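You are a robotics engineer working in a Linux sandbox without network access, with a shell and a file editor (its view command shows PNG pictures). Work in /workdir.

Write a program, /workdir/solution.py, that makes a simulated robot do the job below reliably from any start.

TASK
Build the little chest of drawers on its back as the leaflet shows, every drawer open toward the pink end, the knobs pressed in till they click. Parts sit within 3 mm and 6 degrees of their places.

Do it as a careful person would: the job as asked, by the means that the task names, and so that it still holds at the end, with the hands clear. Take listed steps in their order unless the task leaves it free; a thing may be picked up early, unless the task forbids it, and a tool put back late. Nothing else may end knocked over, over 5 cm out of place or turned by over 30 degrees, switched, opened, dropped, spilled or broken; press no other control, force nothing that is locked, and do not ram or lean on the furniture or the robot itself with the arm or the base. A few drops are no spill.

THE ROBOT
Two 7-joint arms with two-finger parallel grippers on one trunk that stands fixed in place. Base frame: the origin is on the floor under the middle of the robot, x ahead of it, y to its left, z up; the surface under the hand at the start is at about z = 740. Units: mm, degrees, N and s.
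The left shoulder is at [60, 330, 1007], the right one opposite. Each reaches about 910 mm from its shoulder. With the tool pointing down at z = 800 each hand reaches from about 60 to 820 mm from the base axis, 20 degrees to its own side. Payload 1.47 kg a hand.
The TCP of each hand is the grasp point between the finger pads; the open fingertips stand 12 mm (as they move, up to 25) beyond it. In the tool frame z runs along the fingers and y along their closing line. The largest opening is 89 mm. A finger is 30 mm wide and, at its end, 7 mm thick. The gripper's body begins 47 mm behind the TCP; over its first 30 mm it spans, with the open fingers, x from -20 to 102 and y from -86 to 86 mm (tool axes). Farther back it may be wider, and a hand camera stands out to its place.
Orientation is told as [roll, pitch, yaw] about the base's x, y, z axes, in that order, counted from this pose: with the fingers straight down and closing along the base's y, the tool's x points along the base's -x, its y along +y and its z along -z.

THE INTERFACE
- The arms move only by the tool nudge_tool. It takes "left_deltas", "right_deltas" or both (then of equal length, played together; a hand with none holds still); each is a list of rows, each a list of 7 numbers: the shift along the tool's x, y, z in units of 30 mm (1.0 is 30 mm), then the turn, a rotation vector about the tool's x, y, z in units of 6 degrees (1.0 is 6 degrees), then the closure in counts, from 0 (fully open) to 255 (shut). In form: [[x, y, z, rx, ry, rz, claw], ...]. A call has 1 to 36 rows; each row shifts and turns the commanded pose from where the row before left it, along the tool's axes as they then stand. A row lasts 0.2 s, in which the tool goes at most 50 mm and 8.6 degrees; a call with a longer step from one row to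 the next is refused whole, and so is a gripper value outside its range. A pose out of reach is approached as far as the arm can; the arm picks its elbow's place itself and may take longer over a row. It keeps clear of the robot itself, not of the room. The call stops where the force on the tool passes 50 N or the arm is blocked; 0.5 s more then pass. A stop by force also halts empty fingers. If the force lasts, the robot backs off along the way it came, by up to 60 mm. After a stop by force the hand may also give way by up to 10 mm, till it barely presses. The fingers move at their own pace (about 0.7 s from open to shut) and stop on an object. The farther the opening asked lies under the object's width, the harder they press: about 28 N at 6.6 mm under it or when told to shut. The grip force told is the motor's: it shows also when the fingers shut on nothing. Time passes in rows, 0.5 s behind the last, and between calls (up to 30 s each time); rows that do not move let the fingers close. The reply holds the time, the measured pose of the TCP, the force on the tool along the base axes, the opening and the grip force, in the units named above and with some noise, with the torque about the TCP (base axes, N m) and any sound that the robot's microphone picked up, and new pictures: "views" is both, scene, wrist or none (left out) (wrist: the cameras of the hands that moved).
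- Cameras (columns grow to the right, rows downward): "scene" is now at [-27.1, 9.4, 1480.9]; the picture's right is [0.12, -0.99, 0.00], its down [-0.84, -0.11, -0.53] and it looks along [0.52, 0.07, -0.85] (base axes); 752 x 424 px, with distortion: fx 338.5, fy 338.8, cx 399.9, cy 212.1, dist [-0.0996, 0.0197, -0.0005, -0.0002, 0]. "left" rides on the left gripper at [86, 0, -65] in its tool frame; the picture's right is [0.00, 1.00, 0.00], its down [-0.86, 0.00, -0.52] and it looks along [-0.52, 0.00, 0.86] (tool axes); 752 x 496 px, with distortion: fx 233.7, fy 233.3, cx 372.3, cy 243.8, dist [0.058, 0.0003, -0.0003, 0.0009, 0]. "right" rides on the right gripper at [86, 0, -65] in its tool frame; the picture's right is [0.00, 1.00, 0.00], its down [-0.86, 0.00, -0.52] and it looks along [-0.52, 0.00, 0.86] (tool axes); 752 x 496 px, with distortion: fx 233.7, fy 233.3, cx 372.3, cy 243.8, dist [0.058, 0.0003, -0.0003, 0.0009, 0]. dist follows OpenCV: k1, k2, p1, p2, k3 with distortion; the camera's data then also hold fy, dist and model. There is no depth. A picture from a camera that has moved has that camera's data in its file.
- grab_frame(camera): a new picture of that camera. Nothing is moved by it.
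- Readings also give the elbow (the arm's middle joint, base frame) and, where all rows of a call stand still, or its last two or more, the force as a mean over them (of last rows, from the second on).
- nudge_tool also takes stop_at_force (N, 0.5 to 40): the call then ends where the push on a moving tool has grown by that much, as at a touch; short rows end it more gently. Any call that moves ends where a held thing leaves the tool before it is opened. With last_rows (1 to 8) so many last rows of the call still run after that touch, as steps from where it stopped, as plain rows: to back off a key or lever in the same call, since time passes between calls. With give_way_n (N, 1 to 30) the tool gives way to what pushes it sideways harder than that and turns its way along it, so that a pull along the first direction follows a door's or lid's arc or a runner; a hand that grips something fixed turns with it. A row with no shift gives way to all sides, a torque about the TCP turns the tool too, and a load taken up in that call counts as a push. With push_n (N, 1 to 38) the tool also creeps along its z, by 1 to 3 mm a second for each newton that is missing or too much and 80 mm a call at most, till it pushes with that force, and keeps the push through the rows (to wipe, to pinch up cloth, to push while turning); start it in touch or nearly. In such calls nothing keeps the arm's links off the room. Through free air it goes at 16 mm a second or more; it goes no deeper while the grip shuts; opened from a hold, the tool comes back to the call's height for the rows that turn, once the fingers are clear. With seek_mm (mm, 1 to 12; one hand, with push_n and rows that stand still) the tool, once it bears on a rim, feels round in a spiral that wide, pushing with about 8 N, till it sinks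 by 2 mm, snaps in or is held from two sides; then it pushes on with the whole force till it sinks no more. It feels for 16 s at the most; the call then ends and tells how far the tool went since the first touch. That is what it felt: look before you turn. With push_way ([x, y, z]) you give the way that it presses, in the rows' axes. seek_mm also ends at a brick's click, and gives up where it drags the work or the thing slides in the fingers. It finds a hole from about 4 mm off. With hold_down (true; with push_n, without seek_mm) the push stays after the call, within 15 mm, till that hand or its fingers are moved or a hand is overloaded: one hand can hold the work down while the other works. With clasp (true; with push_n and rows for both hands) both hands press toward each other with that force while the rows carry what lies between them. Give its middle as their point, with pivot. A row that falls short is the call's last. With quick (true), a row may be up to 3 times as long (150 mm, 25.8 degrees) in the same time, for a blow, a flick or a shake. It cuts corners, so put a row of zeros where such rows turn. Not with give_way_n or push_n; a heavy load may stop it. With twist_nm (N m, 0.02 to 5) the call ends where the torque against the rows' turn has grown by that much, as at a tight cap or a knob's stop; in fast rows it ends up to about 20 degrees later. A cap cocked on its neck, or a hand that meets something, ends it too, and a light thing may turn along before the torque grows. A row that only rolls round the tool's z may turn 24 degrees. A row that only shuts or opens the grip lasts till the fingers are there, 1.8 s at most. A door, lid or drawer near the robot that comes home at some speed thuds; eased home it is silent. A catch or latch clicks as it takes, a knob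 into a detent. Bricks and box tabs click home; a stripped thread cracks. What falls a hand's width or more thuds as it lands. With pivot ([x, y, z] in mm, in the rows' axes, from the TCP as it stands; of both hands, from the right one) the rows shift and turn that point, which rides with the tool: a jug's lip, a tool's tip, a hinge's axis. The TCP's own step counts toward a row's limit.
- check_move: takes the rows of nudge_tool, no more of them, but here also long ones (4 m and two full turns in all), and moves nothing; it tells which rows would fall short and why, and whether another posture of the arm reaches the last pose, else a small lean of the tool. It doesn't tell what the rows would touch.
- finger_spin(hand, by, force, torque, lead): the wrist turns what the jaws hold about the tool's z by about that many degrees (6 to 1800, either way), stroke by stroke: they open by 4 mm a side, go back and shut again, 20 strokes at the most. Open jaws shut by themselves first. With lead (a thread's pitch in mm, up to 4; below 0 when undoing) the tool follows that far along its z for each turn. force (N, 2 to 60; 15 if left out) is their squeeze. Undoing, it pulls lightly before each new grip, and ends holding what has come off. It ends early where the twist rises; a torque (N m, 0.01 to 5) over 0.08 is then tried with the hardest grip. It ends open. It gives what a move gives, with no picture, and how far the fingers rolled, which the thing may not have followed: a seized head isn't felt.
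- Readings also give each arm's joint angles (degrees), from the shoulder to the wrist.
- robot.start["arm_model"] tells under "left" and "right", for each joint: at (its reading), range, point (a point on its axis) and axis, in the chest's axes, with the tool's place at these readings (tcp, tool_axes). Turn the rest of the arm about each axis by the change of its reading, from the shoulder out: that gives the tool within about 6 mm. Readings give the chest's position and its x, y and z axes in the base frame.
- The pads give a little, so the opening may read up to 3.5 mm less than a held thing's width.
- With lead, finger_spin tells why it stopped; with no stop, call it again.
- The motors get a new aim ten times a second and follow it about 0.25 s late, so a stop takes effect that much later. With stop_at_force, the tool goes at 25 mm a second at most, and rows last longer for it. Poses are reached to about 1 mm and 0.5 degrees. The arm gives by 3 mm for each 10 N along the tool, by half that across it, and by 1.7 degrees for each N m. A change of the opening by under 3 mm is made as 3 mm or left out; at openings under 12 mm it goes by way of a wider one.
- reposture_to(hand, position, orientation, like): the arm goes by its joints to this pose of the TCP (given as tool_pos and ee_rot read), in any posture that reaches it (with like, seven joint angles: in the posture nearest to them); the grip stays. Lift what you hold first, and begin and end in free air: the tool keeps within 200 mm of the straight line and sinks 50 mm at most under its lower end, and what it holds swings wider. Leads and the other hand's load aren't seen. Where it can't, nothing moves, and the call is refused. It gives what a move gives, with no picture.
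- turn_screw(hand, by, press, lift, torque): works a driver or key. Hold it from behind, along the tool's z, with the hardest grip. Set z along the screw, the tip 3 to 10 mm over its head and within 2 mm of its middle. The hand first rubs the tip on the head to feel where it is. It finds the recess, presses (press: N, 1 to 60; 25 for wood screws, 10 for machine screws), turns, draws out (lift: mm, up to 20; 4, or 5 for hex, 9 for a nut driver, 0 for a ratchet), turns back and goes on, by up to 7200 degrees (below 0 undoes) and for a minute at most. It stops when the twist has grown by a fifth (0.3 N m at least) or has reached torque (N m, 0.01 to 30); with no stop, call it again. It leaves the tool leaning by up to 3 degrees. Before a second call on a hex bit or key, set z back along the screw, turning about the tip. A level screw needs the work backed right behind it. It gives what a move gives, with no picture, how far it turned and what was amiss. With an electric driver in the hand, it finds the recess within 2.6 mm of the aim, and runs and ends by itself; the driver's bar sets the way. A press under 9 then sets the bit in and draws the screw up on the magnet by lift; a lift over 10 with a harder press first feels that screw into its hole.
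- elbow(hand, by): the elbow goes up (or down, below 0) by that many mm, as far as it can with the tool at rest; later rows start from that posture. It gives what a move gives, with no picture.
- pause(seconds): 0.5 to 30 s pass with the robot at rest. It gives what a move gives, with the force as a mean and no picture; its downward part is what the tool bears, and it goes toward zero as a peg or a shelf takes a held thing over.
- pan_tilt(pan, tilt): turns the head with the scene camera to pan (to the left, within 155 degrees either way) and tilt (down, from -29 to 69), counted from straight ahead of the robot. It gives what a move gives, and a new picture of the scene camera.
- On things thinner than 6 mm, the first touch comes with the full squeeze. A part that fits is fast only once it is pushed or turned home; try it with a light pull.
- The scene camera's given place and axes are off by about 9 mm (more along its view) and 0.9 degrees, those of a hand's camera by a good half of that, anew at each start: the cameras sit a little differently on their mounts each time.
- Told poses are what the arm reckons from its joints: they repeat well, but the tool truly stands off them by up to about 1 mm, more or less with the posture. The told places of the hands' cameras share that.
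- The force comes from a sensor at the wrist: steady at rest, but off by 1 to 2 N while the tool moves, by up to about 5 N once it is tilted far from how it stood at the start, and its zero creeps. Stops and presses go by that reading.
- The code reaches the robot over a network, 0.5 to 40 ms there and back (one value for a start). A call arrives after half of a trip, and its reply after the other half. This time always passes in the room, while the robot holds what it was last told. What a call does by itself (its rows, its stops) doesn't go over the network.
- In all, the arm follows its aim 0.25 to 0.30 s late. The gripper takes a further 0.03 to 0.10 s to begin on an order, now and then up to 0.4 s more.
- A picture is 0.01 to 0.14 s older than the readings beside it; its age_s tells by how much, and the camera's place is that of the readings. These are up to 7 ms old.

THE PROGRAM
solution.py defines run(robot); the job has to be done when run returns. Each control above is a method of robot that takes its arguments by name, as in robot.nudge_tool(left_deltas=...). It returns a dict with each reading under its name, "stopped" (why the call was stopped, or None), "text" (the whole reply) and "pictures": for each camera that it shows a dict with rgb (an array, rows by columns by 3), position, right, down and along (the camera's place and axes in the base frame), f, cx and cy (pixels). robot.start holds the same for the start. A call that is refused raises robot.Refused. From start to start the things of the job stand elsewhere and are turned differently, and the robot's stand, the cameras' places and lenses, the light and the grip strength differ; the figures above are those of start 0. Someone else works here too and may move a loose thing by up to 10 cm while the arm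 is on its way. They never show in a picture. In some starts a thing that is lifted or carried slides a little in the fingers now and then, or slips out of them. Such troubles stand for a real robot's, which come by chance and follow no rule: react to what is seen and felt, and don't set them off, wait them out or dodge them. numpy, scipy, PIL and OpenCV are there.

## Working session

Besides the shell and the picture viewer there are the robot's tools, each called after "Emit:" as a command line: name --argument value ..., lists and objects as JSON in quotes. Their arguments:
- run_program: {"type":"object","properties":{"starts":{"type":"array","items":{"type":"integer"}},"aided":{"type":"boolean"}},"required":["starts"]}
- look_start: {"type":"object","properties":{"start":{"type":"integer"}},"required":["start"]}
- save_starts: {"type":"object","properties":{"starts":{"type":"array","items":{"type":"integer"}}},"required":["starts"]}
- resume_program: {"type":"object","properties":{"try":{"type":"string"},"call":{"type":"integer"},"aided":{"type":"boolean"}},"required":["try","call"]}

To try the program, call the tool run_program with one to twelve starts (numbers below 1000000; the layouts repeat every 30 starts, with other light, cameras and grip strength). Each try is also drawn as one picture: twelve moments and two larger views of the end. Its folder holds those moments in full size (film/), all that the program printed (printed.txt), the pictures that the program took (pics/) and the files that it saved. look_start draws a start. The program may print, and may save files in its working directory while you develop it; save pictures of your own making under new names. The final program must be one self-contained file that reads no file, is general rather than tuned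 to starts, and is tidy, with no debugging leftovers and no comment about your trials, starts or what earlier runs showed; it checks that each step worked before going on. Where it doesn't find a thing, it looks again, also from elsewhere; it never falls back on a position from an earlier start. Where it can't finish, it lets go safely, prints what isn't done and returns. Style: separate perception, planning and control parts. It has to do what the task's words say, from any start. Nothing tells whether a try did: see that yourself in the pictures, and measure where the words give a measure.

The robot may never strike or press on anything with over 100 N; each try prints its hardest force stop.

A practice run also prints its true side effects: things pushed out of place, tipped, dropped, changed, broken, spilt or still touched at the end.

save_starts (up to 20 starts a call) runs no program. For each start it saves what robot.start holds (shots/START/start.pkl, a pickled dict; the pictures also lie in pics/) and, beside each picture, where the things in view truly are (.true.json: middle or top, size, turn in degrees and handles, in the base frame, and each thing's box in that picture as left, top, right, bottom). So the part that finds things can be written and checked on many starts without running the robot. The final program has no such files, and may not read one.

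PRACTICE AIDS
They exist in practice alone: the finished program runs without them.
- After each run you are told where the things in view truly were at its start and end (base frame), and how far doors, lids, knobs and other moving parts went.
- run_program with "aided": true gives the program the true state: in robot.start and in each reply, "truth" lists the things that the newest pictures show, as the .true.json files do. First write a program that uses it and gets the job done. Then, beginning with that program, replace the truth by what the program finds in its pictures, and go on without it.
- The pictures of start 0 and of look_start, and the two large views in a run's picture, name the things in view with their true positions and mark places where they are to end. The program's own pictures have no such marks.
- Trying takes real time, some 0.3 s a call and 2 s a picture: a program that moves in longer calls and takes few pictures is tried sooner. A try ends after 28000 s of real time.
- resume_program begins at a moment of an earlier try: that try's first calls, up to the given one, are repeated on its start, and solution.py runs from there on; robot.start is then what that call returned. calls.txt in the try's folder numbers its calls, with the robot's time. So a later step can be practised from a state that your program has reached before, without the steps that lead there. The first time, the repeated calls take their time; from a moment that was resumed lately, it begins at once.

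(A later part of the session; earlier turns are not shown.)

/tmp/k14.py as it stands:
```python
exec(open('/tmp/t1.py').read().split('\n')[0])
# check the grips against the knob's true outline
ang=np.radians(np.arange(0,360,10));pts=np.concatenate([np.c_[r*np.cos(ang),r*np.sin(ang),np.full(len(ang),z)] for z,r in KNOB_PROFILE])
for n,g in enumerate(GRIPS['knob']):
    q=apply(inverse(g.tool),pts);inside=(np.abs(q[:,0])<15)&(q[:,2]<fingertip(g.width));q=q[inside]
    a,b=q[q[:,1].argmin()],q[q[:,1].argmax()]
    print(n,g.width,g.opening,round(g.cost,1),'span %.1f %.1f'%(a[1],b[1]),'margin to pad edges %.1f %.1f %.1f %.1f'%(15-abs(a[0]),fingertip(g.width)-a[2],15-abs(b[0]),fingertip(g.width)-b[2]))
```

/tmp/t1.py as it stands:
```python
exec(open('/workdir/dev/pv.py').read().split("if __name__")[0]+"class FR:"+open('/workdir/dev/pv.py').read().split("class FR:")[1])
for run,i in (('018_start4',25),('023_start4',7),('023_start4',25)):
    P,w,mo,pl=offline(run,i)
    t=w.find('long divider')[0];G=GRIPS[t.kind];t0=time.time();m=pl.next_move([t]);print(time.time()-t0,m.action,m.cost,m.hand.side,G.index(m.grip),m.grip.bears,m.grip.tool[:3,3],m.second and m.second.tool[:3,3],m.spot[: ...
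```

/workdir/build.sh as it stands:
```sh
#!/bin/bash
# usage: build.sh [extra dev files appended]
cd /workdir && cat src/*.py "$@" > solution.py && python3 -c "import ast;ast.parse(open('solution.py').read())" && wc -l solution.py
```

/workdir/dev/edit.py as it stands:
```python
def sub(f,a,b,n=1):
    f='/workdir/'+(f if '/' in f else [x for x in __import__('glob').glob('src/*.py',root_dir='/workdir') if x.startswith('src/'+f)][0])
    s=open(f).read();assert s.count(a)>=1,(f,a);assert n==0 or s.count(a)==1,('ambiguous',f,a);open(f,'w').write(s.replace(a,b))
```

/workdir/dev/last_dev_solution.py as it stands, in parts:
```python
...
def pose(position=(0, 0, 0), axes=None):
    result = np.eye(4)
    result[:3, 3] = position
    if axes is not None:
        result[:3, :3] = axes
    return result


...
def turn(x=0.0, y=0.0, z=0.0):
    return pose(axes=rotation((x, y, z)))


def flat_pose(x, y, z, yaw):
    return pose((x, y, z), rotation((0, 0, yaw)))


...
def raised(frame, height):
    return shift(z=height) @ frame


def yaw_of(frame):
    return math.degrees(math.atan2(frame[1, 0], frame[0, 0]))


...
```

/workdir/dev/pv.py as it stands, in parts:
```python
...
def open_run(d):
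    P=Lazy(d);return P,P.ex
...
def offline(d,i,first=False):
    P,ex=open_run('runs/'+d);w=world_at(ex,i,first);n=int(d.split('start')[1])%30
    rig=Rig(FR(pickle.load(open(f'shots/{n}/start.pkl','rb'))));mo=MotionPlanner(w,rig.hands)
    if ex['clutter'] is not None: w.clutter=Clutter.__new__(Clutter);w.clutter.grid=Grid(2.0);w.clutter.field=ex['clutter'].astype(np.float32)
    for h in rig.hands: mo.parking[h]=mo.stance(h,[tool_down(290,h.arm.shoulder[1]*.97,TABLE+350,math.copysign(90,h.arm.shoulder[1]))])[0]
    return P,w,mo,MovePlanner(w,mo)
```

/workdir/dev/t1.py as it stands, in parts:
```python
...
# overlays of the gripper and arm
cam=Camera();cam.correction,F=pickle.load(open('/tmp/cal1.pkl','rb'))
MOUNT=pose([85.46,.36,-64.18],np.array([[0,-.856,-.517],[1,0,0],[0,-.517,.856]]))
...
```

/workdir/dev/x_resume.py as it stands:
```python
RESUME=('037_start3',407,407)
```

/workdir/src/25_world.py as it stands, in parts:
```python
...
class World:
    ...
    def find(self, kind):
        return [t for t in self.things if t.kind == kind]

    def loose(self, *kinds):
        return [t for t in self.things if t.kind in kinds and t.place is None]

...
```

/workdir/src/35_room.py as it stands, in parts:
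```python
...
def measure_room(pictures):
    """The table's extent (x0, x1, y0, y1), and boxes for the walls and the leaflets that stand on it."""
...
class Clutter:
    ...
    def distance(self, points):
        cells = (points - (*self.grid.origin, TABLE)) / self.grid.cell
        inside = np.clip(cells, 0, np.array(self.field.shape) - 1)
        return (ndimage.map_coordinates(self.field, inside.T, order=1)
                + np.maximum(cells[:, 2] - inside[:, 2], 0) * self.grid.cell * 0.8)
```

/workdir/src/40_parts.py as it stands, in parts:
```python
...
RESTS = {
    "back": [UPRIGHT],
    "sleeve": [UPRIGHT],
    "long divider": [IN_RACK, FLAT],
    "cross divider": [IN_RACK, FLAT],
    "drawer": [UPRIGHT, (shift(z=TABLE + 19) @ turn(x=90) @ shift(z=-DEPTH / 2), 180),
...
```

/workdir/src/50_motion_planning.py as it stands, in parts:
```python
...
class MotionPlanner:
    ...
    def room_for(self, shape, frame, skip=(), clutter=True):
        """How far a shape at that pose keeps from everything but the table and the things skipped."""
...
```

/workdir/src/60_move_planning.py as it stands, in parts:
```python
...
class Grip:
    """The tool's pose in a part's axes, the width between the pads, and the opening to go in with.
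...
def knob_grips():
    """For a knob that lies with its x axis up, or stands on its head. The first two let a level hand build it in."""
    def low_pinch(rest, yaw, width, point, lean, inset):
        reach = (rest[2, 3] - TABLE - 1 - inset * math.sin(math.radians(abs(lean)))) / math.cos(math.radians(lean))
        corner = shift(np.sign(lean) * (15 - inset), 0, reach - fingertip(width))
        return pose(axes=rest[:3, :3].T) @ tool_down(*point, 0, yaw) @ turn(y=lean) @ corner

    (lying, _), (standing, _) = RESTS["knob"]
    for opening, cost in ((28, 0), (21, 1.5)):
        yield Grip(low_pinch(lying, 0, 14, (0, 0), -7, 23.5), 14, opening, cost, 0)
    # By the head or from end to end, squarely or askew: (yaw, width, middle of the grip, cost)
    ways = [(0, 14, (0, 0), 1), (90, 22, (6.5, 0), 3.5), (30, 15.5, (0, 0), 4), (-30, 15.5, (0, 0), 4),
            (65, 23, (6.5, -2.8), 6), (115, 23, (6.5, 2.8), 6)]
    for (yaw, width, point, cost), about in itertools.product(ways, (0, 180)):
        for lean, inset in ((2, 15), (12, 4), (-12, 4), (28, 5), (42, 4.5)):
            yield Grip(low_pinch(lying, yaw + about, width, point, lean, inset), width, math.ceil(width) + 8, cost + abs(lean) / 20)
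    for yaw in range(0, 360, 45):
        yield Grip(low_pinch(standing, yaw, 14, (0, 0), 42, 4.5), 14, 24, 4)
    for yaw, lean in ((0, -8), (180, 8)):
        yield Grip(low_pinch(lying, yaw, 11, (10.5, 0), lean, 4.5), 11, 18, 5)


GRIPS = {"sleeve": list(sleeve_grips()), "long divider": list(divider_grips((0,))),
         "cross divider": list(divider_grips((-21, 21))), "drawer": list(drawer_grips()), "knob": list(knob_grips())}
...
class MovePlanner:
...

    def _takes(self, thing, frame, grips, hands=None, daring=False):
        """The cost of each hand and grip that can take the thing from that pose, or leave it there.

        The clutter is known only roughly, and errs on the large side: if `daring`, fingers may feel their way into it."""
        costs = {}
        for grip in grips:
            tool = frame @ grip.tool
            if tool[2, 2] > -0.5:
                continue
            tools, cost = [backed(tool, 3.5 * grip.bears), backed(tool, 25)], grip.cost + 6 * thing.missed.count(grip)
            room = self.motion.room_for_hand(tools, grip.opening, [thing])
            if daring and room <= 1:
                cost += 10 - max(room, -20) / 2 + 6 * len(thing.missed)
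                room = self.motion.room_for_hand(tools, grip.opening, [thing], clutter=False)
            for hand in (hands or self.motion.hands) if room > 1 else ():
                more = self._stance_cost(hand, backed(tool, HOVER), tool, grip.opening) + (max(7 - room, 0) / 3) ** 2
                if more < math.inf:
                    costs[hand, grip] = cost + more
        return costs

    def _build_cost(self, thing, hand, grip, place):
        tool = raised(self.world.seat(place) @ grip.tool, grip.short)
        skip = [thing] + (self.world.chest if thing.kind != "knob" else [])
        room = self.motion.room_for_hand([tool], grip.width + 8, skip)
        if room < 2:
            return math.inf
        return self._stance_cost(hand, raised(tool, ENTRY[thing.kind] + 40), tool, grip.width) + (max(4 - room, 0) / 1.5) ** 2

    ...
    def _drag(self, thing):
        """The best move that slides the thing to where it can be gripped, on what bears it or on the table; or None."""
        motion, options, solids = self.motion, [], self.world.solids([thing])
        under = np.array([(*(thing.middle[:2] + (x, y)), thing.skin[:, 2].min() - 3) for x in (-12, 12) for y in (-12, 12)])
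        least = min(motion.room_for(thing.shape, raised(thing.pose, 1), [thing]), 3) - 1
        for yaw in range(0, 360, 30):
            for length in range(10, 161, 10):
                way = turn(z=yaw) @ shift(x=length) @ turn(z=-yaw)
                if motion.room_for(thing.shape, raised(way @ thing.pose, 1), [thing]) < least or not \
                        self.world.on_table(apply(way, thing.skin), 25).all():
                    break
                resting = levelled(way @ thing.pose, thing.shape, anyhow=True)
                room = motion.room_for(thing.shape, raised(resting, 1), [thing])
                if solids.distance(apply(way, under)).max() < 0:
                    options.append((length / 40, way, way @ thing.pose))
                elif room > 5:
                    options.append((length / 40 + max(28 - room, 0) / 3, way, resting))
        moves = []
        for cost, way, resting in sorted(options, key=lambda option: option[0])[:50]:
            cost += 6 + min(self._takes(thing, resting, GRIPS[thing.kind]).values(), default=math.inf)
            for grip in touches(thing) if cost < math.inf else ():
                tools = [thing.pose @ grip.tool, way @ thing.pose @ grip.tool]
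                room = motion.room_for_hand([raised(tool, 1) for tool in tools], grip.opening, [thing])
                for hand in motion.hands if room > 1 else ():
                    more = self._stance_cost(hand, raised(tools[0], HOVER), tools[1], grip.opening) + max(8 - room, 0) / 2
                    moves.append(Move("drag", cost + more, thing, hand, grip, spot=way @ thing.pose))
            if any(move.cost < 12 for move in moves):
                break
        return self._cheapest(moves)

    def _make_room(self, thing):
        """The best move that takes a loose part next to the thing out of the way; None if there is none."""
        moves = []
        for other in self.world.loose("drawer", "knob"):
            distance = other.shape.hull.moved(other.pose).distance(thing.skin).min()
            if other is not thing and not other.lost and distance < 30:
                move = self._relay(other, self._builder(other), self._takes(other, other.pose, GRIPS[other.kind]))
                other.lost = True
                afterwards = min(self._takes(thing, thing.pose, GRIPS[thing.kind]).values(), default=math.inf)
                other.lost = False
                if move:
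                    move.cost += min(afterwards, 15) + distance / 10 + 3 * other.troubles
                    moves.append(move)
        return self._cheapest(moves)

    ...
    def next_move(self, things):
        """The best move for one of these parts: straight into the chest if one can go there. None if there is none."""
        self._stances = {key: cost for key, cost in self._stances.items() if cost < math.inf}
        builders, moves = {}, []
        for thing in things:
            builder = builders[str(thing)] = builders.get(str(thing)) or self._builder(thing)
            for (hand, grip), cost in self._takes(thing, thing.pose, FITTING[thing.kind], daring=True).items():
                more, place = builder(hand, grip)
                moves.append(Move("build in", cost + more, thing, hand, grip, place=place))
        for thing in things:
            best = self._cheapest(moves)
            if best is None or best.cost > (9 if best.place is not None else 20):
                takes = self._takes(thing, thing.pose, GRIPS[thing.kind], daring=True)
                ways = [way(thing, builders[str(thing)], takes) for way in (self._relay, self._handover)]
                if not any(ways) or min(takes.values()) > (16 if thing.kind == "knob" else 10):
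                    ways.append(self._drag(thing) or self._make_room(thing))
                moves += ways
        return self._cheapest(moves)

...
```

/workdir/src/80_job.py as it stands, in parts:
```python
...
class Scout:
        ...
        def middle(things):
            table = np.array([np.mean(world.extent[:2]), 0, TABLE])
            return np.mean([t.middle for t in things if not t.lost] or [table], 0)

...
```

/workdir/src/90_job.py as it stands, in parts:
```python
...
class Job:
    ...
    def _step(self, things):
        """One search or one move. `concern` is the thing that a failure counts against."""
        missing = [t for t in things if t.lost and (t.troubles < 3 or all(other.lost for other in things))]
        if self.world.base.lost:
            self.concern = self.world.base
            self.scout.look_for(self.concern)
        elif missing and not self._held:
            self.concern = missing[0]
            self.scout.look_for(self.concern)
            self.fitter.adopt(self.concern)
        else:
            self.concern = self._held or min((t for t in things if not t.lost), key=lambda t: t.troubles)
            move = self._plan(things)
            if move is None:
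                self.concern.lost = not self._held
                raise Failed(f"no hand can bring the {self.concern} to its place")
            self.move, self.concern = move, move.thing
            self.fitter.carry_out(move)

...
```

```bash
cd /workdir; python3 - <<'E'
exec(open('/workdir/dev/edit.py').read())
sub('60','''    # By the head or from end to end, squarely or askew: (yaw, width, middle of the grip, cost)
    ways = [(0, 14, (0, 0), 1), (90, 22, (6.5, 0), 3.5), (30, 15.5, (0, 0), 4), (-30, 15.5, (0, 0), 4),
            (65, 23, (6.5, -2.8), 6), (115, 23, (6.5, 2.8), 6)]
    for (yaw, width, point, cost), about in itertools.product(ways, (0, 180)):
        for lean, inset in ((2, 15), (12, 4), (-12, 4), (28, 5), (42, 4.5)):
            yield Grip(low_pinch(lying, yaw + about, width, point, lean, inset), width, math.ceil(width) + 8, cost + abs(lean) / 20)
''','''    by_the_head = [(0, (0, 0), 14, 22, 1), (30, (0, 0), 15.5, 26, 4), (-30, (0, 0), 15.5, 26, 4)]
    by_both_ends = [(90, (6.5, 0), 22, 30, 3.5), (65, (6.5, 2.8), 23, 31, 6), (115, (6.5, -2.8), 23, 31, 6)]
    for (yaw, point, width, opening, cost), about in itertools.product(by_the_head + by_both_ends, (0, 180)):
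        for lean, inset in ((2, 15), (12, 4), (-12, 4), (28, 5), (42, 4.5)):
            yield Grip(low_pinch(lying, yaw + about, width, point, lean, inset), width, opening, cost + abs(lean) / 20)
''')
E
python3 /tmp/k14.py | sed -n 43,62p
cat > /tmp/k15.py <<'E'
exec(open('/tmp/t1.py').read().split('\n')[0])
racks={7:(489,400),8:(639,300),9:(639,300),10:(589,350),12:(589,400)}
rng=np.random.default_rng(int(sys.argv[1]) if len(sys.argv)>1 else 0)
for n,(x0,y0) in racks.items():
    P,ex=open_run(f'runs/039_start{n}');P,w,mo,pl=offline(f'039_start{n}',len(P)-1)
    pics=[P[i] for i in range(4,14) if P.files[i]]
    for p in pics: p.camera.correction=[e for e,f in zip(P.log,P.files) if f and f.endswith(p.name)][-1]['correction']
    w.extent,w.fixtures=measure_room(pics)
    k=w.loose('knob')[0] if w.loose('knob') else w.find('knob')[0];k.place=None;k.lost=False
    if n in (7,8,10):
        t=pl._takes(k,k.pose,GRIPS['knob'],daring=True);print(n,'real',sorted((round(c,1),h.side,GRIPS['knob'].index(g)) for (h,g),c in t.items())[:5])
    bad=[];tot=0;t0=time.time()
    while tot<60:
        x,y=(rng.uniform(x0+60,x0+240),rng.uniform(y0-620,y0-30));k.pose=flat_pose(x,y,0,rng.uniform(0,360))@RESTS['knob'][0][0]
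        if mo.room_for(k.shape,raised(k.pose,.6),[k])<8 or w.fixtures.distance(k.skin).min()<12: continue
        tot+=1;t=pl._takes(k,k.pose,GRIPS['knob'],daring=True)
        if not t: bad.append((round(x-x0),round(y-y0),round(yaw_of(k.pose@turn(y=90))),round(w.fixtures.distance(k.middle[None])[0])))
    print(n,len(bad),bad,round(time.time()-t0))
E
python3 /tmp/k15.py | sed 's/np.float64//g'
```

```text
42 23 31 6.1 span -11.7 11.3 margin to pad edges 14.2 5.5 13.3 5.4
43 23 31 6.6 span -11.7 11.3 margin to pad edges 3.2 5.5 5.7 4.9
44 23 31 6.6 span -11.7 11.3 margin to pad edges 4.8 5.1 2.3 5.6
45 23 31 7.4 span -11.7 11.3 margin to pad edges 4.3 4.5 6.5 3.3
46 23 31 8.1 span -11.7 11.3 margin to pad edges 3.9 4.6 5.8 2.9
47 23 31 6.1 span -11.3 11.7 margin to pad edges 13.3 5.5 14.2 5.5
48 23 31 6.6 span -11.3 11.7 margin to pad edges 2.3 5.6 4.8 5.1
49 23 31 6.6 span -11.3 11.7 margin to pad edges 5.7 4.9 3.2 5.5
50 23 31 7.4 span -11.3 11.7 margin to pad edges 3.5 5.0 5.7 3.7
51 23 31 8.1 span -11.3 11.7 margin to pad edges 3.2 5.2 5.1 3.5
52 23 31 6.1 span -11.7 11.3 margin to pad edges 14.2 5.5 13.3 5.5
53 23 31 6.6 span -11.7 11.3 margin to pad edges 4.8 5.1 2.3 5.6
54 23 31 6.6 span -11.7 11.3 margin to pad edges 3.2 5.5 5.7 4.9
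55 23 31 7.4 span -11.7 11.3 margin to pad edges 5.7 3.7 3.5 5.0
56 23 31 8.1 span -11.7 11.3 margin to pad edges 5.1 3.5 3.2 5.2
57 23 31 6.1 span -11.3 11.7 margin to pad edges 13.3 5.4 14.2 5.5
58 23 31 6.6 span -11.3 11.7 margin to pad edges 5.7 4.9 3.2 5.5
59 23 31 6.6 span -11.3 11.7 margin to pad edges 2.3 5.6 4.8 5.1
60 23 31 7.4 span -11.3 11.7 margin to pad edges 6.5 3.3 4.3 4.5
61 23 31 8.1 span -11.3 11.7 margin to pad edges 5.8 2.9 3.9 4.6
7 real [((4.5), 'right', 6), ((8.3), 'right', 16), ((8.5), 'left', 61), ((8.5), 'right', 61), ((9.6), 'right', 26)]
7 0 [] 181
8 real [((5.4), 'right', 15), ((6.1), 'right', 16), ((7.4), 'right', 45), ((8.1), 'right', 46)]
8 0 [] 58
9 2 [(191, -466, 177, 20), (238, -475, 15, 26)] 77
10 real [((8.1), 'right', 51)]
10 0 [] 110
12 0 [] 101
```

```bash
cd /workdir; python3 - <<'E'
exec(open('/workdir/dev/edit.py').read())
sub('60','''    def _takes(self, thing, frame, grips, hands=None, daring=False):
        """The cost of each hand and grip that can take the thing from that pose, or leave it there.
''','''    def _takes(self, thing, frame, grips, hands=None, daring=False, slack=math.inf):
        """The cost of each hand and grip that can take the thing from that pose, or leave it there; none over `slack` too dear.
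''')
sub('60','''        for grip in grips:
            tool = frame @ grip.tool
            if tool[2, 2] > -0.5:
                continue
''','''        for grip in sorted(grips, key=lambda grip: grip.cost):
            tool = frame @ grip.tool
            if tool[2, 2] > -0.5 or grip.cost > min(costs.values(), default=math.inf) + slack:
                continue
''')
sub('60','''    def _build_cost(self, thing, hand, grip, place):''','''    def _least_take(self, thing, frame):
        return min(self._takes(thing, frame, GRIPS[thing.kind], slack=0).values(), default=math.inf)

    def _build_cost(self, thing, hand, grip, place):''')
sub('60','''cost += 6 + min(self._takes(thing, resting, GRIPS[thing.kind]).values(), default=math.inf)''','''cost += 6 + self._least_take(thing, resting)''')
sub('60','''afterwards = min(self._takes(thing, thing.pose, GRIPS[thing.kind]).values(), default=math.inf)''','''afterwards = self._least_take(thing, thing.pose)''')
sub('60','''                takes = self._takes(thing, thing.pose, GRIPS[thing.kind], daring=True)
''','''                takes = self._takes(thing, thing.pose, GRIPS[thing.kind], daring=True, slack=2 if thing.kind == "knob" else math.inf)
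''')
sub('90','''                self.concern.lost = not self._held
''','''                self.concern.lost = not self._held
                self.concern.troubles += 2
''')
E
cat dev/mk.sh; grep -n STATE runs/039_start7/dev.txt | tail -14 | head -4; grep -n "PLAN" runs/039_start7/dev.txt | sed -n 15,19p;  grep -n "PLAN" runs/039_start10/dev.txt | sed -n 15,19p; grep -n "PLAN" runs/039_start8/dev.txt | sed -n 15,21p
```

```text
#!/bin/bash
# dev build; mk.sh [run key] builds for resuming there and prints the call to resume at
cd /workdir
if [ -n "$1" ]; then
c=$(python3 -c "
import pickle
t=pickle.load(open('runs/$1/state.pkl','rb'))['states'][$2]['readings']['time_s']
print(min((abs(float(l.split()[1])-t),int(l.split()[0])) for l in open('runs/$1/calls.txt') if l.split()[0].isdigit())[1])")
echo "RESUME=('$1',$2,$c)" > dev/x_resume.py; echo call $c; ./build.sh dev/x_resume.py dev/x_common.py dev/x_log.py "${@:3}"; else ./build.sh dev/x_common.py dev/x_log.py "${@:3}"; fi
357: 609 1140s cpu 212 p134 STATE 609
360: 631 1179s cpu 219 p139 STATE 631
363: 633 1189s cpu 224 p139 STATE 633
366: 655 1228s cpu 231 p144 STATE 655
301: 469  821s cpu 116 p106 PLAN set down knob [589.52  98.58 747.  ] right g4 c12.1 spot [ 285. -140.  747.]
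313: 491  861s cpu 119 p110 PLAN build in knob [ 282.5 -145.8  747. ] right g0 c3.0 place [-29.5 -43. ] -60
329: 512  895s cpu 139 p114 PLAN none
335: 535  956s cpu 165 p119 PLAN none
336: 535  956s cpu 169 p119 PLAN none
290: 445  736s cpu 107 p107 PLAN set down knob [669.12 139.86 747.  ] left g3 c9.7 spot [ 385. -165.  747.]
302: 470  780s cpu 112 p111 PLAN build in knob [ 381.3 -160.4  747. ] right g0 c0.1 place [29.5  0. ] 0
318: 493  820s cpu 124 p115 PLAN set down knob [591.44  34.76 747.  ] left g14 c7.2 spot [ 385. -165.  747.]
330: 516  866s cpu 127 p119 PLAN build in knob [ 382.6 -171.8  747. ] right g0 c0.0 place [29.5 43. ] 150
346: 537  900s cpu 132 p123 PLAN none
319: 482  792s cpu 100 p111 PLAN set down knob [719.26  29.38 747.  ] right g17 c10.2 spot [ 435. -115.  747.]
331: 507  841s cpu 105 p115 PLAN build in knob [ 440.8 -117.8  747. ] right g0 c0.0 place [29.5 43. ] 75
347: 531  882s cpu 111 p119 PLAN set down knob [ 741.64 -103.46  747.  ] left g6 c11.2 spot [ 435. -115.  747.]
359: 556  927s cpu 115 p123 PLAN build in knob [ 438.7 -109.2  747. ] left g0 c0.0 place [-29.5   0. ] 150
375: 579  963s cpu 119 p127 PLAN none
381: 599 1008s cpu 130 p132 PLAN none
382: 599 1008s cpu 133 p132 PLAN none
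```

```bash
cd /workdir; dev/mk.sh; python3 -c "import ast;ast.parse(open('solution.py').read())"; cat dev/sum.sh
```

```text
2921 solution.py
#!/bin/bash
# summary of a run number: failures, sounds, end
for d in /workdir/runs/$1_start*; do echo "== $(basename $d)"; grep -E "FAILED|END|Traceback|Error|REFUSED|PLAN none|spot|HEARD.*thud|STOP|LEANT" $d/dev.txt | grep -v "sank and bears" | cut -c1-${2:-170}; done
```

Emit:
run_program --starts '[7,8,10,13,14,19]' --aided true

```text
start 7: the program ran to its end; ended at 1114 s after 613 calls; force stops 0; side effects: none; picture: runs/040_start7/film.png
truly, at the start (base frame, mm): gold chest back middle [359.0, 232.0, 748.0], turned -155.0 degrees; blue chest sleeve middle [356.0, 448.0, 770.0], turned -75.0 degrees; two-slot divider middle [489.0, 400.0, 776.0], turned -90.0 degrees; one-slot divider middle [526.0, 400.0, 776.0], turned -90.0 degrees; one-slot divider middle [562.0, 400.0, 776.0], turned -90.0 degrees; pink little drawer middle [291.0, 54.0, 770.0], turned -137.0 degrees; pink little drawer middle [421.0, 80.0, 770.0], turned -64.0 degrees; white little drawer middle [301.0, -32.0, 770.0], turned -80.0 degrees; white little drawer middle [456.0, -15.0, 770.0], turned 121.0 degrees; teal little drawer middle [417.0, -166.0, 770.0], turned -19.0 degrees; teal little drawer middle [462.0, -98.0, 770.0], turned 179.0 degrees; drawer knob middle [589.0, 100.0, 747.0], turned -43.0 degrees; drawer knob middle [693.0, -57.0, 747.0], turned -100.0 degrees; drawer knob middle [389.0, -70.0, 747.0], turned 6.0 degrees; drawer knob middle [515.0, -53.0, 747.0], turned -5.0 degrees; drawer knob middle [510.0, 192.0, 747.0], turned 33.0 degrees
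truly, at the end (base frame, mm): gold chest back middle [362.0, 231.0, 748.0], turned -154.0 degrees; blue chest sleeve middle [362.0, 231.0, 773.0], turned -154.0 degrees; two-slot divider middle [362.0, 231.0, 773.0], turned 116.0 degrees; one-slot divider middle [352.0, 250.0, 773.0], turned 26.0 degrees; one-slot divider middle [371.0, 212.0, 773.0], turned -154.0 degrees; pink little drawer middle [354.0, 179.0, 773.0], turned 26.0 degrees; pink little drawer middle [408.0, 206.0, 773.0], turned 26.0 degrees; white little drawer middle [335.0, 217.0, 773.0], turned 26.0 degrees; white little drawer middle [388.0, 244.0, 773.0], turned 26.0 degrees; teal little drawer middle [370.0, 283.0, 773.0], turned 26.0 degrees; teal little drawer middle [316.0, 256.0, 773.0], turned 26.0 degrees; drawer knob middle [354.0, 179.0, 808.0], turned -32.0 degrees; drawer knob middle [316.0, 256.0, 808.0], turned -159.0 degrees; drawer knob middle [370.0, 283.0, 808.0], turned -154.0 degrees; drawer knob middle [388.0, 244.0, 808.0], turned -48.0 degrees; drawer knob middle [408.0, 206.0, 808.0], turned -72.0 degrees
The chest is built.

start 8: the program ran to its end; ended at 1129 s after 678 calls; force stops 0; side effects: none; picture: runs/040_start8/film.png
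truly, at the start (base frame, mm): gold chest back middle [653.0, 141.0, 748.0], turned -92.0 degrees; blue chest sleeve middle [495.0, 329.0, 770.0], turned 29.0 degrees; two-slot divider middle [639.0, 300.0, 776.0], turned -90.0 degrees; one-slot divider middle [676.0, 300.0, 776.0], turned -90.0 degrees; one-slot divider middle [712.0, 300.0, 776.0], turned -90.0 degrees; pink little drawer middle [405.0, 40.0, 770.0], turned -96.0 degrees; pink little drawer middle [520.0, 48.0, 770.0], turned -98.0 degrees; white little drawer middle [462.0, -61.0, 770.0], turned -127.0 degrees; white little drawer middle [601.0, -130.0, 770.0], turned 29.0 degrees; teal little drawer middle [496.0, -265.0, 770.0], turned -86.0 degrees; teal little drawer middle [453.0, -183.0, 770.0], turned -93.0 degrees; drawer knob middle [764.0, -268.0, 747.0], turned 49.0 degrees; drawer knob middle [828.0, -207.0, 747.0], turned 165.0 degrees; drawer knob middle [742.0, -103.0, 747.0], turned -173.0 degrees; drawer knob middle [741.0, -58.0, 747.0], turned 174.0 degrees; drawer knob middle [719.0, 29.0, 747.0], turned 99.0 degrees
truly, at the end (base frame, mm): gold chest back middle [654.0, 141.0, 748.0], turned -91.0 degrees; blue chest sleeve middle [655.0, 140.0, 773.0], turned 89.0 degrees; two-slot divider middle [655.0, 140.0, 773.0], turned -1.0 degrees; one-slot divider middle [676.0, 140.0, 773.0], turned -91.0 degrees; one-slot divider middle [633.0, 140.0, 773.0], turned 89.0 degrees; pink little drawer middle [699.0, 168.0, 773.0], turned 89.0 degrees; pink little drawer middle [697.0, 109.0, 773.0], turned 89.0 degrees; white little drawer middle [655.0, 110.0, 773.0], turned 89.0 degrees; white little drawer middle [655.0, 169.0, 773.0], turned 89.0 degrees; teal little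 drawer middle [611.0, 111.0, 773.0], turned 89.0 degrees; teal little drawer middle [612.0, 171.0, 773.0], turned 89.0 degrees; drawer knob middle [612.0, 171.0, 808.0], turned 164.0 degrees; drawer knob middle [655.0, 169.0, 808.0], turned -75.0 degrees; drawer knob middle [611.0, 111.0, 808.0], turned -89.0 degrees; drawer knob middle [697.0, 109.0, 808.0], turned -86.0 degrees; drawer knob middle [655.0, 110.0, 808.0], turned -74.0 degrees
The chest is built.

start 10: the program ran to its end; ended at 1352 s after 826 calls; force stops 0; side effects: none; picture: runs/040_start10/film.png
truly, at the start (base frame, mm): gold chest back middle [550.0, 167.0, 748.0], turned -30.0 degrees; blue chest sleeve middle [476.0, 391.0, 770.0], turned 64.0 degrees; two-slot divider middle [589.0, 350.0, 776.0], turned -90.0 degrees; one-slot divider middle [626.0, 350.0, 776.0], turned -90.0 degrees; one-slot divider middle [662.0, 350.0, 776.0], turned -90.0 degrees; pink little drawer middle [373.0, 48.0, 770.0], turned -109.0 degrees; pink little drawer middle [455.0, 8.0, 770.0], turned -87.0 degrees; white little drawer middle [531.0, 18.0, 770.0], turned -88.0 degrees; white little drawer middle [478.0, -90.0, 770.0], turned -81.0 degrees; teal little drawer middle [417.0, -218.0, 770.0], turned 72.0 degrees; teal little drawer middle [560.0, -173.0, 770.0], turned 179.0 degrees; drawer knob middle [544.0, -86.0, 747.0], turned -65.0 degrees; drawer knob middle [589.0, -2.0, 747.0], turned 166.0 degrees; drawer knob middle [669.0, 139.0, 747.0], turned -78.0 degrees; drawer knob middle [745.0, -190.0, 747.0], turned -1.0 degrees; drawer knob middle [820.0, -85.0, 747.0], turned -14.0 degrees
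truly, at the end (base frame, mm): gold chest back middle [547.0, 161.0, 748.0], turned -29.0 degrees; blue chest sleeve middle [547.0, 160.0, 773.0], turned 151.0 degrees; two-slot divider middle [547.0, 160.0, 773.0], turned 61.0 degrees; one-slot divider middle [536.0, 141.0, 773.0], turned -29.0 degrees; one-slot divider middle [558.0, 179.0, 773.0], turned 151.0 degrees; pink little drawer middle [542.0, 212.0, 773.0], turned 151.0 degrees; pink little drawer middle [593.0, 183.0, 773.0], turned 150.0 degrees; white little drawer middle [572.0, 147.0, 773.0], turned 151.0 degrees; white little drawer middle [521.0, 174.0, 773.0], turned 151.0 degrees; teal little drawer middle [500.0, 137.0, 773.0], turned 150.0 degrees; teal little drawer middle [551.0, 109.0, 773.0], turned 150.0 degrees; drawer knob middle [593.0, 183.0, 808.0], turned -74.0 degrees; drawer knob middle [542.0, 212.0, 808.0], turned 177.0 degrees; drawer knob middle [521.0, 174.0, 808.0], turned 148.0 degrees; drawer knob middle [572.0, 147.0, 808.0], turned 149.0 degrees; drawer knob middle [551.0, 109.0, 808.0], turned -61.0 degrees
The chest is built.

start 13: the program ran to its end; ended at 1187 s after 815 calls; force stops 0; side effects: none; picture: runs/040_start13/film.png
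truly, at the start (base frame, mm): gold chest back middle [484.0, 101.0, 748.0], turned 141.0 degrees; blue chest sleeve middle [347.0, 358.0, 770.0], turned 27.0 degrees; two-slot divider middle [489.0, 300.0, 776.0], turned -90.0 degrees; one-slot divider middle [526.0, 300.0, 776.0], turned -90.0 degrees; one-slot divider middle [562.0, 300.0, 776.0], turned -90.0 degrees; pink little drawer middle [319.0, 1.0, 770.0], turned -83.0 degrees; pink little drawer middle [478.0, -51.0, 770.0], turned 86.0 degrees; white little drawer middle [328.0, -101.0, 770.0], turned -142.0 degrees; white little drawer middle [446.0, -131.0, 770.0], turned -161.0 degrees; teal little drawer middle [301.0, -231.0, 770.0], turned -129.0 degrees; teal little drawer middle [382.0, -206.0, 770.0], turned -83.0 degrees; drawer knob middle [595.0, 256.0, 747.0], turned 120.0 degrees; drawer knob middle [505.0, -110.0, 747.0], turned -108.0 degrees; drawer knob middle [473.0, -189.0, 747.0], turned 40.0 degrees; drawer knob middle [402.0, -36.0, 747.0], turned 53.0 degrees; drawer knob middle [473.0, -271.0, 747.0], turned -45.0 degrees
truly, at the end (base frame, mm): gold chest back middle [485.0, 101.0, 748.0], turned 141.0 degrees; blue chest sleeve middle [485.0, 102.0, 773.0], turned -38.0 degrees; two-slot divider middle [485.0, 102.0, 773.0], turned 51.0 degrees; one-slot divider middle [526.0, 300.0, 776.0], turned -90.0 degrees; one-slot divider middle [374.0, 176.0, 741.0], turned 0.0 degrees; pink little drawer middle [319.0, 1.0, 770.0], turned -83.0 degrees; pink little drawer middle [478.0, -51.0, 770.0], turned 86.0 degrees; white little drawer middle [328.0, -101.0, 770.0], turned -142.0 degrees; white little drawer middle [446.0, -131.0, 770.0], turned -161.0 degrees; teal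 little drawer middle [301.0, -231.0, 770.0], turned -130.0 degrees; teal little drawer middle [382.0, -206.0, 770.0], turned -83.0 degrees; drawer knob middle [505.0, -110.0, 747.0], turned -108.0 degrees; drawer knob middle [473.0, -189.0, 747.0], turned 40.0 degrees; drawer knob middle [402.0, -36.0, 747.0], turned 53.0 degrees; drawer knob middle [473.0, -271.0, 747.0], turned -45.0 degrees; drawer knob middle [534.0, -304.0, 747.0], turned -73.0 degrees
Not built in: pink drawer, pink drawer, teal drawer, teal drawer, white drawer, white drawer, cross divider, cross divider, knob, knob, knob, knob, knob, knob

start 14: the program ran to its end; ended at 1526 s after 783 calls; force stops 0; side effects: none; picture: runs/040_start14/film.png
truly, at the start (base frame, mm): gold chest back middle [597.0, 135.0, 748.0], turned 9.0 degrees; blue chest sleeve middle [462.0, 345.0, 770.0], turned -165.0 degrees; two-slot divider middle [639.0, 300.0, 776.0], turned -90.0 degrees; one-slot divider middle [676.0, 300.0, 776.0], turned -90.0 degrees; one-slot divider middle [712.0, 300.0, 776.0], turned -90.0 degrees; pink little drawer middle [427.0, 64.0, 770.0], turned -166.0 degrees; pink little drawer middle [627.0, -15.0, 770.0], turned -109.0 degrees; white little drawer middle [445.0, -24.0, 770.0], turned 25.0 degrees; white little drawer middle [491.0, -123.0, 770.0], turned -62.0 degrees; teal little drawer middle [501.0, -218.0, 770.0], turned 46.0 degrees; teal little drawer middle [588.0, -162.0, 770.0], turned 12.0 degrees; drawer knob middle [633.0, -83.0, 747.0], turned 54.0 degrees; drawer knob middle [565.0, -107.0, 747.0], turned -97.0 degrees; drawer knob middle [790.0, -151.0, 747.0], turned -174.0 degrees; drawer knob middle [530.0, 13.0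, 747.0], turned 58.0 degrees; drawer knob middle [835.0, -211.0, 747.0], turned -178.0 degrees
truly, at the end (base frame, mm): gold chest back middle [601.0, 135.0, 748.0], turned 9.0 degrees; blue chest sleeve middle [601.0, 135.0, 773.0], turned 9.0 degrees; two-slot divider middle [601.0, 134.0, 773.0], turned -81.0 degrees; one-slot divider middle [605.0, 113.0, 773.0], turned 9.0 degrees; one-slot divider middle [598.0, 156.0, 773.0], turned 9.0 degrees; pink little drawer middle [638.0, 96.0, 773.0], turned 9.0 degrees; pink little drawer middle [579.0, 87.0, 773.0], turned 9.0 degrees; white little drawer middle [631.0, 139.0, 773.0], turned 10.0 degrees; white little drawer middle [572.0, 130.0, 773.0], turned 8.0 degrees; teal little drawer middle [566.0, 173.0, 773.0], turned 9.0 degrees; teal little drawer middle [623.0, 182.0, 773.0], turned 9.0 degrees; drawer knob middle [572.0, 130.0, 808.0], turned 144.0 degrees; drawer knob middle [566.0, 173.0, 808.0], turned -122.0 degrees; drawer knob middle [579.0, 87.0, 808.0], turned -108.0 degrees; drawer knob middle [638.0, 96.0, 808.0], turned -129.0 degrees; drawer knob middle [631.0, 139.0, 808.0], turned -81.0 degrees
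The chest is built.

start 19: the program ran to its end; ended at 1297 s after 782 calls; force stops 0; side effects: none; picture: runs/040_start19/film.png
truly, at the start (base frame, mm): gold chest back middle [550.0, 180.0, 748.0], turned 4.0 degrees; blue chest sleeve middle [433.0, 365.0, 770.0], turned -27.0 degrees; two-slot divider middle [589.0, 350.0, 776.0], turned -90.0 degrees; one-slot divider middle [626.0, 350.0, 776.0], turned -90.0 degrees; one-slot divider middle [662.0, 350.0, 776.0], turned -90.0 degrees; pink little drawer middle [451.0, 36.0, 770.0], turned 53.0 degrees; pink little drawer middle [520.0, 15.0, 770.0], turned -94.0 degrees; white little drawer middle [504.0, -154.0, 770.0], turned -95.0 degrees; white little drawer middle [588.0, -26.0, 770.0], turned 162.0 degrees; teal little drawer middle [378.0, -56.0, 770.0], turned 70.0 degrees; teal little drawer middle [590.0, -134.0, 770.0], turned -122.0 degrees; drawer knob middle [699.0, 237.0, 747.0], turned 68.0 degrees; drawer knob middle [584.0, 53.0, 747.0], turned -19.0 degrees; drawer knob middle [691.0, 85.0, 747.0], turned -174.0 degrees; drawer knob middle [666.0, 122.0, 747.0], turned -71.0 degrees; drawer knob middle [696.0, 180.0, 747.0], turned 63.0 degrees
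truly, at the end (base frame, mm): gold chest back middle [552.0, 181.0, 748.0], turned 4.0 degrees; blue chest sleeve middle [552.0, 181.0, 773.0], turned 4.0 degrees; two-slot divider middle [551.0, 181.0, 773.0], turned -86.0 degrees; one-slot divider middle [550.0, 202.0, 773.0], turned 4.0 degrees; one-slot divider middle [553.0, 159.0, 773.0], turned -176.0 degrees; pink little drawer middle [585.0, 140.0, 773.0], turned 3.0 degrees; pink little drawer middle [525.0, 136.0, 773.0], turned 4.0 degrees; white little drawer middle [582.0, 182.0, 773.0], turned 4.0 degrees; white little drawer middle [522.0, 179.0, 773.0], turned 4.0 degrees; teal little drawer middle [577.0, 226.0, 773.0], turned 4.0 degrees; teal little drawer middle [519.0, 222.0, 773.0], turned 4.0 degrees; drawer knob middle [585.0, 140.0, 808.0], turned -101.0 degrees; drawer knob middle [522.0, 179.0, 808.0], turned -172.0 degrees; drawer knob middle [519.0, 222.0, 808.0], turned 172.0 degrees; drawer knob middle [525.0, 136.0, 808.0], turned -73.0 degrees; drawer knob middle [582.0, 182.0, 808.0], turned -102.0 degrees
The chest is built.
```

```bash
cd /workdir; dev/sum.sh 040 150
```

```text
== 040_start10
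 293  440s cpu  54 p78  FAILED the cross divider does not go in
 296  443s cpu  68 p78  PLAN hand over cross divider [552.07 173.79 854.84] left g0 c16.0 spot [442.   -21.21 918.79] HANDOVER g20
 311  480s cpu  70 p82  PLAN hand over cross divider [442.04   1.35 940.01] right g20 c8.0 spot [442.   -21.21 918.79] HANDOVER g1
 402  636s cpu  93 p103 FAILED the pink drawer is not where it was
 666 1092s cpu 163 p157 PLAN set down knob [668.82 139.86 747.  ] left g5 c10.0 spot [ 385. -165.  747.]
 713 1175s cpu 173 p165 PLAN set down knob [591.58  34.76 747.  ] left g7 c7.3 spot [ 385. -165.  747.]
 765 1256s cpu 184 p175 PLAN set down knob [821.76 -84.24 747.  ] right g51 c21.9 spot [ 385. -165.  747.]
 826 1352s cpu 188 p186 END ['rack', 'strip']
== 040_start13
 202  307s cpu  47 p65  FAILED the cross divider does not go in
 205  310s cpu  54 p65  PLAN hand over cross divider [498.66 115.75 856.38] left g0 c16.5 spot [ 337.99 -130.    940.  ] HANDOVER g13
 224  345s cpu  60 p70  PLAN hand over cross divider [336.87 -95.01 940.43] right g13 c8.5 spot [ 337.99 -130.    940.  ] HANDOVER g0
 240  372s cpu  62 p75  PLAN hand over cross divider [ 336.94 -100.53  941.04] left g0 c16.5 spot [ 337.99 -130.    940.  ] HANDOVER g13
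 254  392s cpu  64 p80  PLAN hand over cross divider [ 337.5  -101.46  940.82] right g13 c8.5 spot [ 337.99 -130.    940.  ] HANDOVER g0
 270  415s cpu  67 p85  PLAN hand over cross divider [ 337.24 -101.6   940.16] left g0 c16.5 spot [ 337.99 -130.    940.  ] HANDOVER g13
 284  435s cpu  69 p90  PLAN hand over cross divider [ 337.11 -100.2   939.74] right g13 c8.5 spot [ 337.99 -130.    940.  ] HANDOVER g0
 300  458s cpu  71 p95  PLAN hand over cross divider [ 336.25 -100.19  940.13] left g0 c16.5 spot [ 337.99 -130.    940.  ] HANDOVER g13
 314  478s cpu  73 p100 PLAN hand over cross divider [337.96 -99.94 940.54] right g13 c8.5 spot [ 337.99 -130.    940.  ] HANDOVER g0
 330  500s cpu  75 p105 PLAN hand over cross divider [337.9  -99.21 940.49] left g0 c16.5 spot [ 337.99 -130.    940.  ] HANDOVER g13
 344  521s cpu  77 p110 PLAN hand over cross divider [ 337.05 -101.51  940.09] right g13 c8.5 spot [ 337.99 -130.    940.  ] HANDOVER g0
 360  543s cpu  79 p115 PLAN hand over cross divider [337.53 -99.96 940.14] left g0 c16.5 spot [ 337.99 -130.    940.  ] HANDOVER g13
 374  563s cpu  81 p120 PLAN hand over cross divider [339.61 -87.99 945.46] right g13 c8.5 spot [ 337.99 -130.    940.  ] HANDOVER g0
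 390  586s cpu  84 p125 PLAN hand over cross divider [ 334.02 -113.47  935.31] left g0 c16.5 spot [ 337.99 -130.    940.  ] HANDOVER g13
 404  606s cpu  86 p130 PLAN hand over cross divider [337.83 -87.6  941.45] right g13 c8.5 spot [ 337.99 -130.    940.  ] HANDOVER g0
 420  630s cpu  88 p135 PLAN hand over cross divider [ 333.62 -107.26  933.34] left g0 c16.5 spot [ 337.99 -130.    940.  ] HANDOVER g13
 434  650s cpu  90 p140 PLAN hand over cross divider [331.3  -83.37 930.93] right g13 c8.5 spot [ 337.99 -130.    940.  ] HANDOVER g0
 450  672s cpu  92 p145 PLAN hand over cross divider [339.08 -98.4  943.36] left g0 c16.5 spot [ 337.99 -130.    940.  ] HANDOVER g13
 464  692s cpu  94 p150 PLAN hand over cross divider [337.29 -98.29 941.86] right g13 c8.5 spot [ 337.99 -130.    940.  ] HANDOVER g0
 481  715s cpu  96 p155 PLAN hand over cross divider [ 335.66 -101.29  938.07] left g0 c16.5 spot [ 337.99 -130.    940.  ] HANDOVER g13
 495  734s cpu  97 p160 PLAN hand over cross divider [ 342.79 -102.51  950.55] right g13 c8.5 spot [ 337.99 -130.    940.  ] HANDOVER g0
 511  757s cpu 100 p165 PLAN hand over cross divider [ 334.08 -104.86  937.32] left g0 c16.5 spot [ 337.99 -130.    940.  ] HANDOVER g13
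 525  777s cpu 102 p170 PLAN hand over cross divider [ 331.9  -100.89  933.14] right g13 c8.5 spot [ 337.99 -130.    940.  ] HANDOVER g0
 541  800s cpu 104 p175 PLAN hand over cross divider [324.81 -83.63 921.41] left g0 c16.5 spot [ 337.99 -130.    940.  ] HANDOVER g13
 555  820s cpu 106 p180 PLAN hand over cross divider [339.18 -95.29 942.17] right g13 c8.5 spot [ 337.99 -130.    940.  ] HANDOVER g0
 571  842s cpu 108 p185 PLAN hand over cross divider [337.41 -94.43 943.17] left g0 c16.5 spot [ 337.99 -130.    940.  ] HANDOVER g13
 585  863s cpu 110 p190 PLAN hand over cross divider [336.39 -99.22 939.2 ] right g13 c8.5 spot [ 337.99 -130.    940.  ] HANDOVER g0
 600  885s cpu 112 p195 PLAN hand over cross divider [329.71 -84.32 929.56] left g0 c16.5 spot [ 337.99 -130.    940.  ] HANDOVER g13
 614  905s cpu 114 p200 PLAN hand over cross divider [ 337.01 -102.62  938.13] right g13 c8.5 spot [ 337.99 -130.    940.  ] HANDOVER g0
 629  926s cpu 116 p205 PLAN hand over cross divider [ 337.54 -107.05  940.75] left g0 c16.5 spot [ 337.99 -130.    940.  ] HANDOVER g13
 639  941s cpu 117 p208 FAILED the fingers shut to 0.0 mm on the cross divider
 642  945s cpu 118 p208 PLAN hand over cross divider [ 338.48 -100.54  940.29] left g0 c16.5 spot [ 337.99 -130.    940.  ] HANDOVER g13
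 652  958s cpu 119 p211 FAILED the fingers shut to 0.0 mm on the cross divider
 655  962s cpu 120 p211 PLAN hand over cross divider [ 338.47 -102.49  940.39] left g0 c16.5 spot [ 337.99 -130.    940.  ] HANDOVER g13
 665  977s cpu 120 p214 FAILED the fingers shut to 0.0 mm on the cross divider
 668  981s cpu 121 p214 PLAN hand over cross divider [ 338.56 -103.82  940.47] left g0 c16.5 spot [ 337.99 -130.    940.  ] HANDOVER g13
 678  995s cpu 122 p217 FAILED the fingers shut to 0.0 mm on the cross divider
 681  998s cpu 123 p217 PLAN hand over cross divider [ 338.12 -104.86  940.42] left g0 c16.5 spot [ 337.99 -130.    940.  ] HANDOVER g13
 691 1012s cpu 123 p220 FAILED the fingers shut to 0.0 mm on the cross divider
 694 1016s cpu 125 p220 PLAN hand over cross divider [ 338.08 -105.94  940.43] left g0 c16.5 spot [ 337.99 -130.    940.  ] HANDOVER g13
 704 1031s cpu 125 p223 FAILED the fingers shut to 0.0 mm on the cross divider
 707 1034s cpu 127 p223 PLAN hand over cross divider [ 337.96 -107.93  940.3 ] left g0 c16.5 spot [ 337.99 -130.    940.  ] HANDOVER g13
 717 1049s cpu 127 p226 FAILED the fingers shut to 0.0 mm on the cross divider
 720 1053s cpu 128 p226 PLAN hand over cross divider [ 337.73 -107.39  939.7 ] left g0 c16.5 spot [ 337.99 -130.    940.  ] HANDOVER g13
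 730 1067s cpu 129 p229 FAILED the fingers shut to 0.0 mm on the cross divider
 733 1071s cpu 130 p229 PLAN hand over cross divider [ 337.7  -107.84  939.62] left g0 c16.5 spot [ 337.99 -130.    940.  ] HANDOVER g13
 747 1090s cpu 132 p234 PLAN hand over cross divider [ 339.38 -109.97  944.65] right g13 c8.5 spot [ 337.99 -130.    940.  ] HANDOVER g0
 763 1113s cpu 135 p239 PLAN hand over cross divider [ 336.85 -116.05  942.24] left g0 c16.5 spot [ 337.99 -130.    940.  ] HANDOVER g13
 773 1129s cpu 135 p242 FAILED the fingers shut to 0.0 mm on the cross divider
 776 1133s cpu 137 p242 PLAN hand over cross divider [ 337.62 -100.18  940.1 ] left g0 c16.5 spot [ 337.99 -130.    940.  ] HANDOVER g13
 786 1147s cpu 137 p245 FAILED the fingers shut to 0.0 mm on the cross divider
 789 1151s cpu 138 p245 PLAN hand over cross divider [336.9  -99.75 938.52] left g0 c16.5 spot [ 337.99 -130.    940.  ] HANDOVER g13
 799 1165s cpu 139 p248 FAILED the fingers shut to 0.0 mm on the cross divider
 815 1186s cpu 139 p250 END ['pink drawer', 'pink drawer', 'teal drawer', 'teal drawer', 'white drawer', 'white drawer', 'cross divider', 'cross divid
== 040_start14
 295  486s cpu  62 p71  PLAN set down teal drawer [ 587.86 -162.35  770.  ] right g0 c5.0 spot [ 460. -115.  740.]
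 471  808s cpu 108 p102 PLAN set down knob [ 790.8 -150.3  747. ] right g3 c8.4 spot [ 435. -115.  747.]
 519  888s cpu 118 p110 PLAN set down knob [ 836.   -210.98  747.  ] right g6 c13.9 spot [ 435. -115.  747.]
 563  964s cpu 147 p118 PLAN none
 563  964s cpu 147 p118 FAILED no hand can bring the knob to its place
 584 1030s cpu 182 p123 PLAN drag knob [740.5  285.52 747.  ] left g- c15.1 spot [741.52 391.94 747.  ]
 609 1115s cpu 208 p127 PLAN drag knob [740.08 292.85 747.  ] left g- c17.0 spot [742.72 388.79 747.  ]
 639 1196s cpu 246 p131 PLAN drag knob [745.48 321.86 747.  ] left g- c14.7 spot [747.38 385.64 747.  ]
 670 1284s cpu 262 p135 PLAN drag knob [759.64 309.24 751.  ] left g- c16.2 spot [759.64 369.24 744.5 ]
 692 1344s cpu 283 p139 PLAN none
 692 1344s cpu 283 p139 FAILED no hand can bring the knob to its place
 710 1397s cpu 299 p144 PLAN set down knob [762.99 328.09 747.  ] left g46 c27.7 spot [ 435. -115.  747.]
 783 1526s cpu 303 p157 END ['rack', 'strip']
== 040_start19
 223  390s cpu  59 p58  FAILED the white drawer is not where it was
 345  571s cpu  81 p87  FAILED the teal drawer does not go in
 348  574s cpu  85 p87  PLAN set down teal drawer [574.17 221.74 851.18] left g0 c11.0 spot [ 410. -140.  740.]
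 587  950s cpu 136 p136 PLAN set down knob [666.22 123.5  747.  ] left g3 c10.3 spot [ 385. -165.  747.]
 633 1036s cpu 154 p144 PLAN set down knob [638.02  59.82 747.  ] left g70 c15.1 spot [ 385. -165.  747.]
 677 1117s cpu 167 p152 PLAN set down knob [583.84  54.14 747.  ] left g37 c12.3 spot [ 385. -165.  747.]
 724 1201s cpu 174 p160 PLAN set down knob [690.96  86.28 747.  ] left g7 c7.9 spot [ 385. -165.  747.]
 782 1297s cpu 178 p170 END ['rack', 'strip']
== 040_start7
 290  493s cpu  69 p73  FAILED the teal drawer is not where it was
 332  575s cpu 102 p83  PLAN hand over white drawer [301.36 -31.77 770.  ] right g22 c10.5 spot [ 337.99 -130.    940.  ] HANDOVER g0
 338  606s cpu 102 p84  FAILED the white drawer is not where it was
 510  930s cpu 169 p121 PLAN set down knob [589.22  98.74 747.  ] left g8 c11.9 spot [ 285. -140.  747.]
 552 1002s cpu 182 p129 PLAN set down knob [693.38 -56.78 747.  ] left g61 c28.6 spot [ 285. -215.  747.]
 613 1114s cpu 186 p139 END ['rack', 'strip']
== 040_start8
 218  367s cpu  54 p56  FAILED the pink drawer is not where it was
 485  804s cpu 107 p114 PLAN set down knob [ 827.22 -207.28  747.  ] right g15 c15.8 spot [ 435. -115.  747.]
 528  881s cpu 119 p122 PLAN set down knob [741.2  -57.52 747.  ] left g6 c11.2 spot [ 435. -115.  747.]
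 573  961s cpu 129 p130 PLAN set down knob [719.26  29.58 747.  ] right g10 c10.2 spot [ 435. -115.  747.]
 587  987s cpu 130 p132 REFUSED  it found no way there; nothing moved [16.6, 71.6, 14.5, 23.9, 14.0, 80.0, -81.4] [ 23.  51.  11.  62.  -6.  67. -13.]
 622 1043s cpu 135 p138 PLAN set down knob [ 741.94 -103.32  747.  ] left g6 c11.2 spot [ 435. -115.  747.]
 677 1129s cpu 139 p148 END ['rack', 'strip']
```

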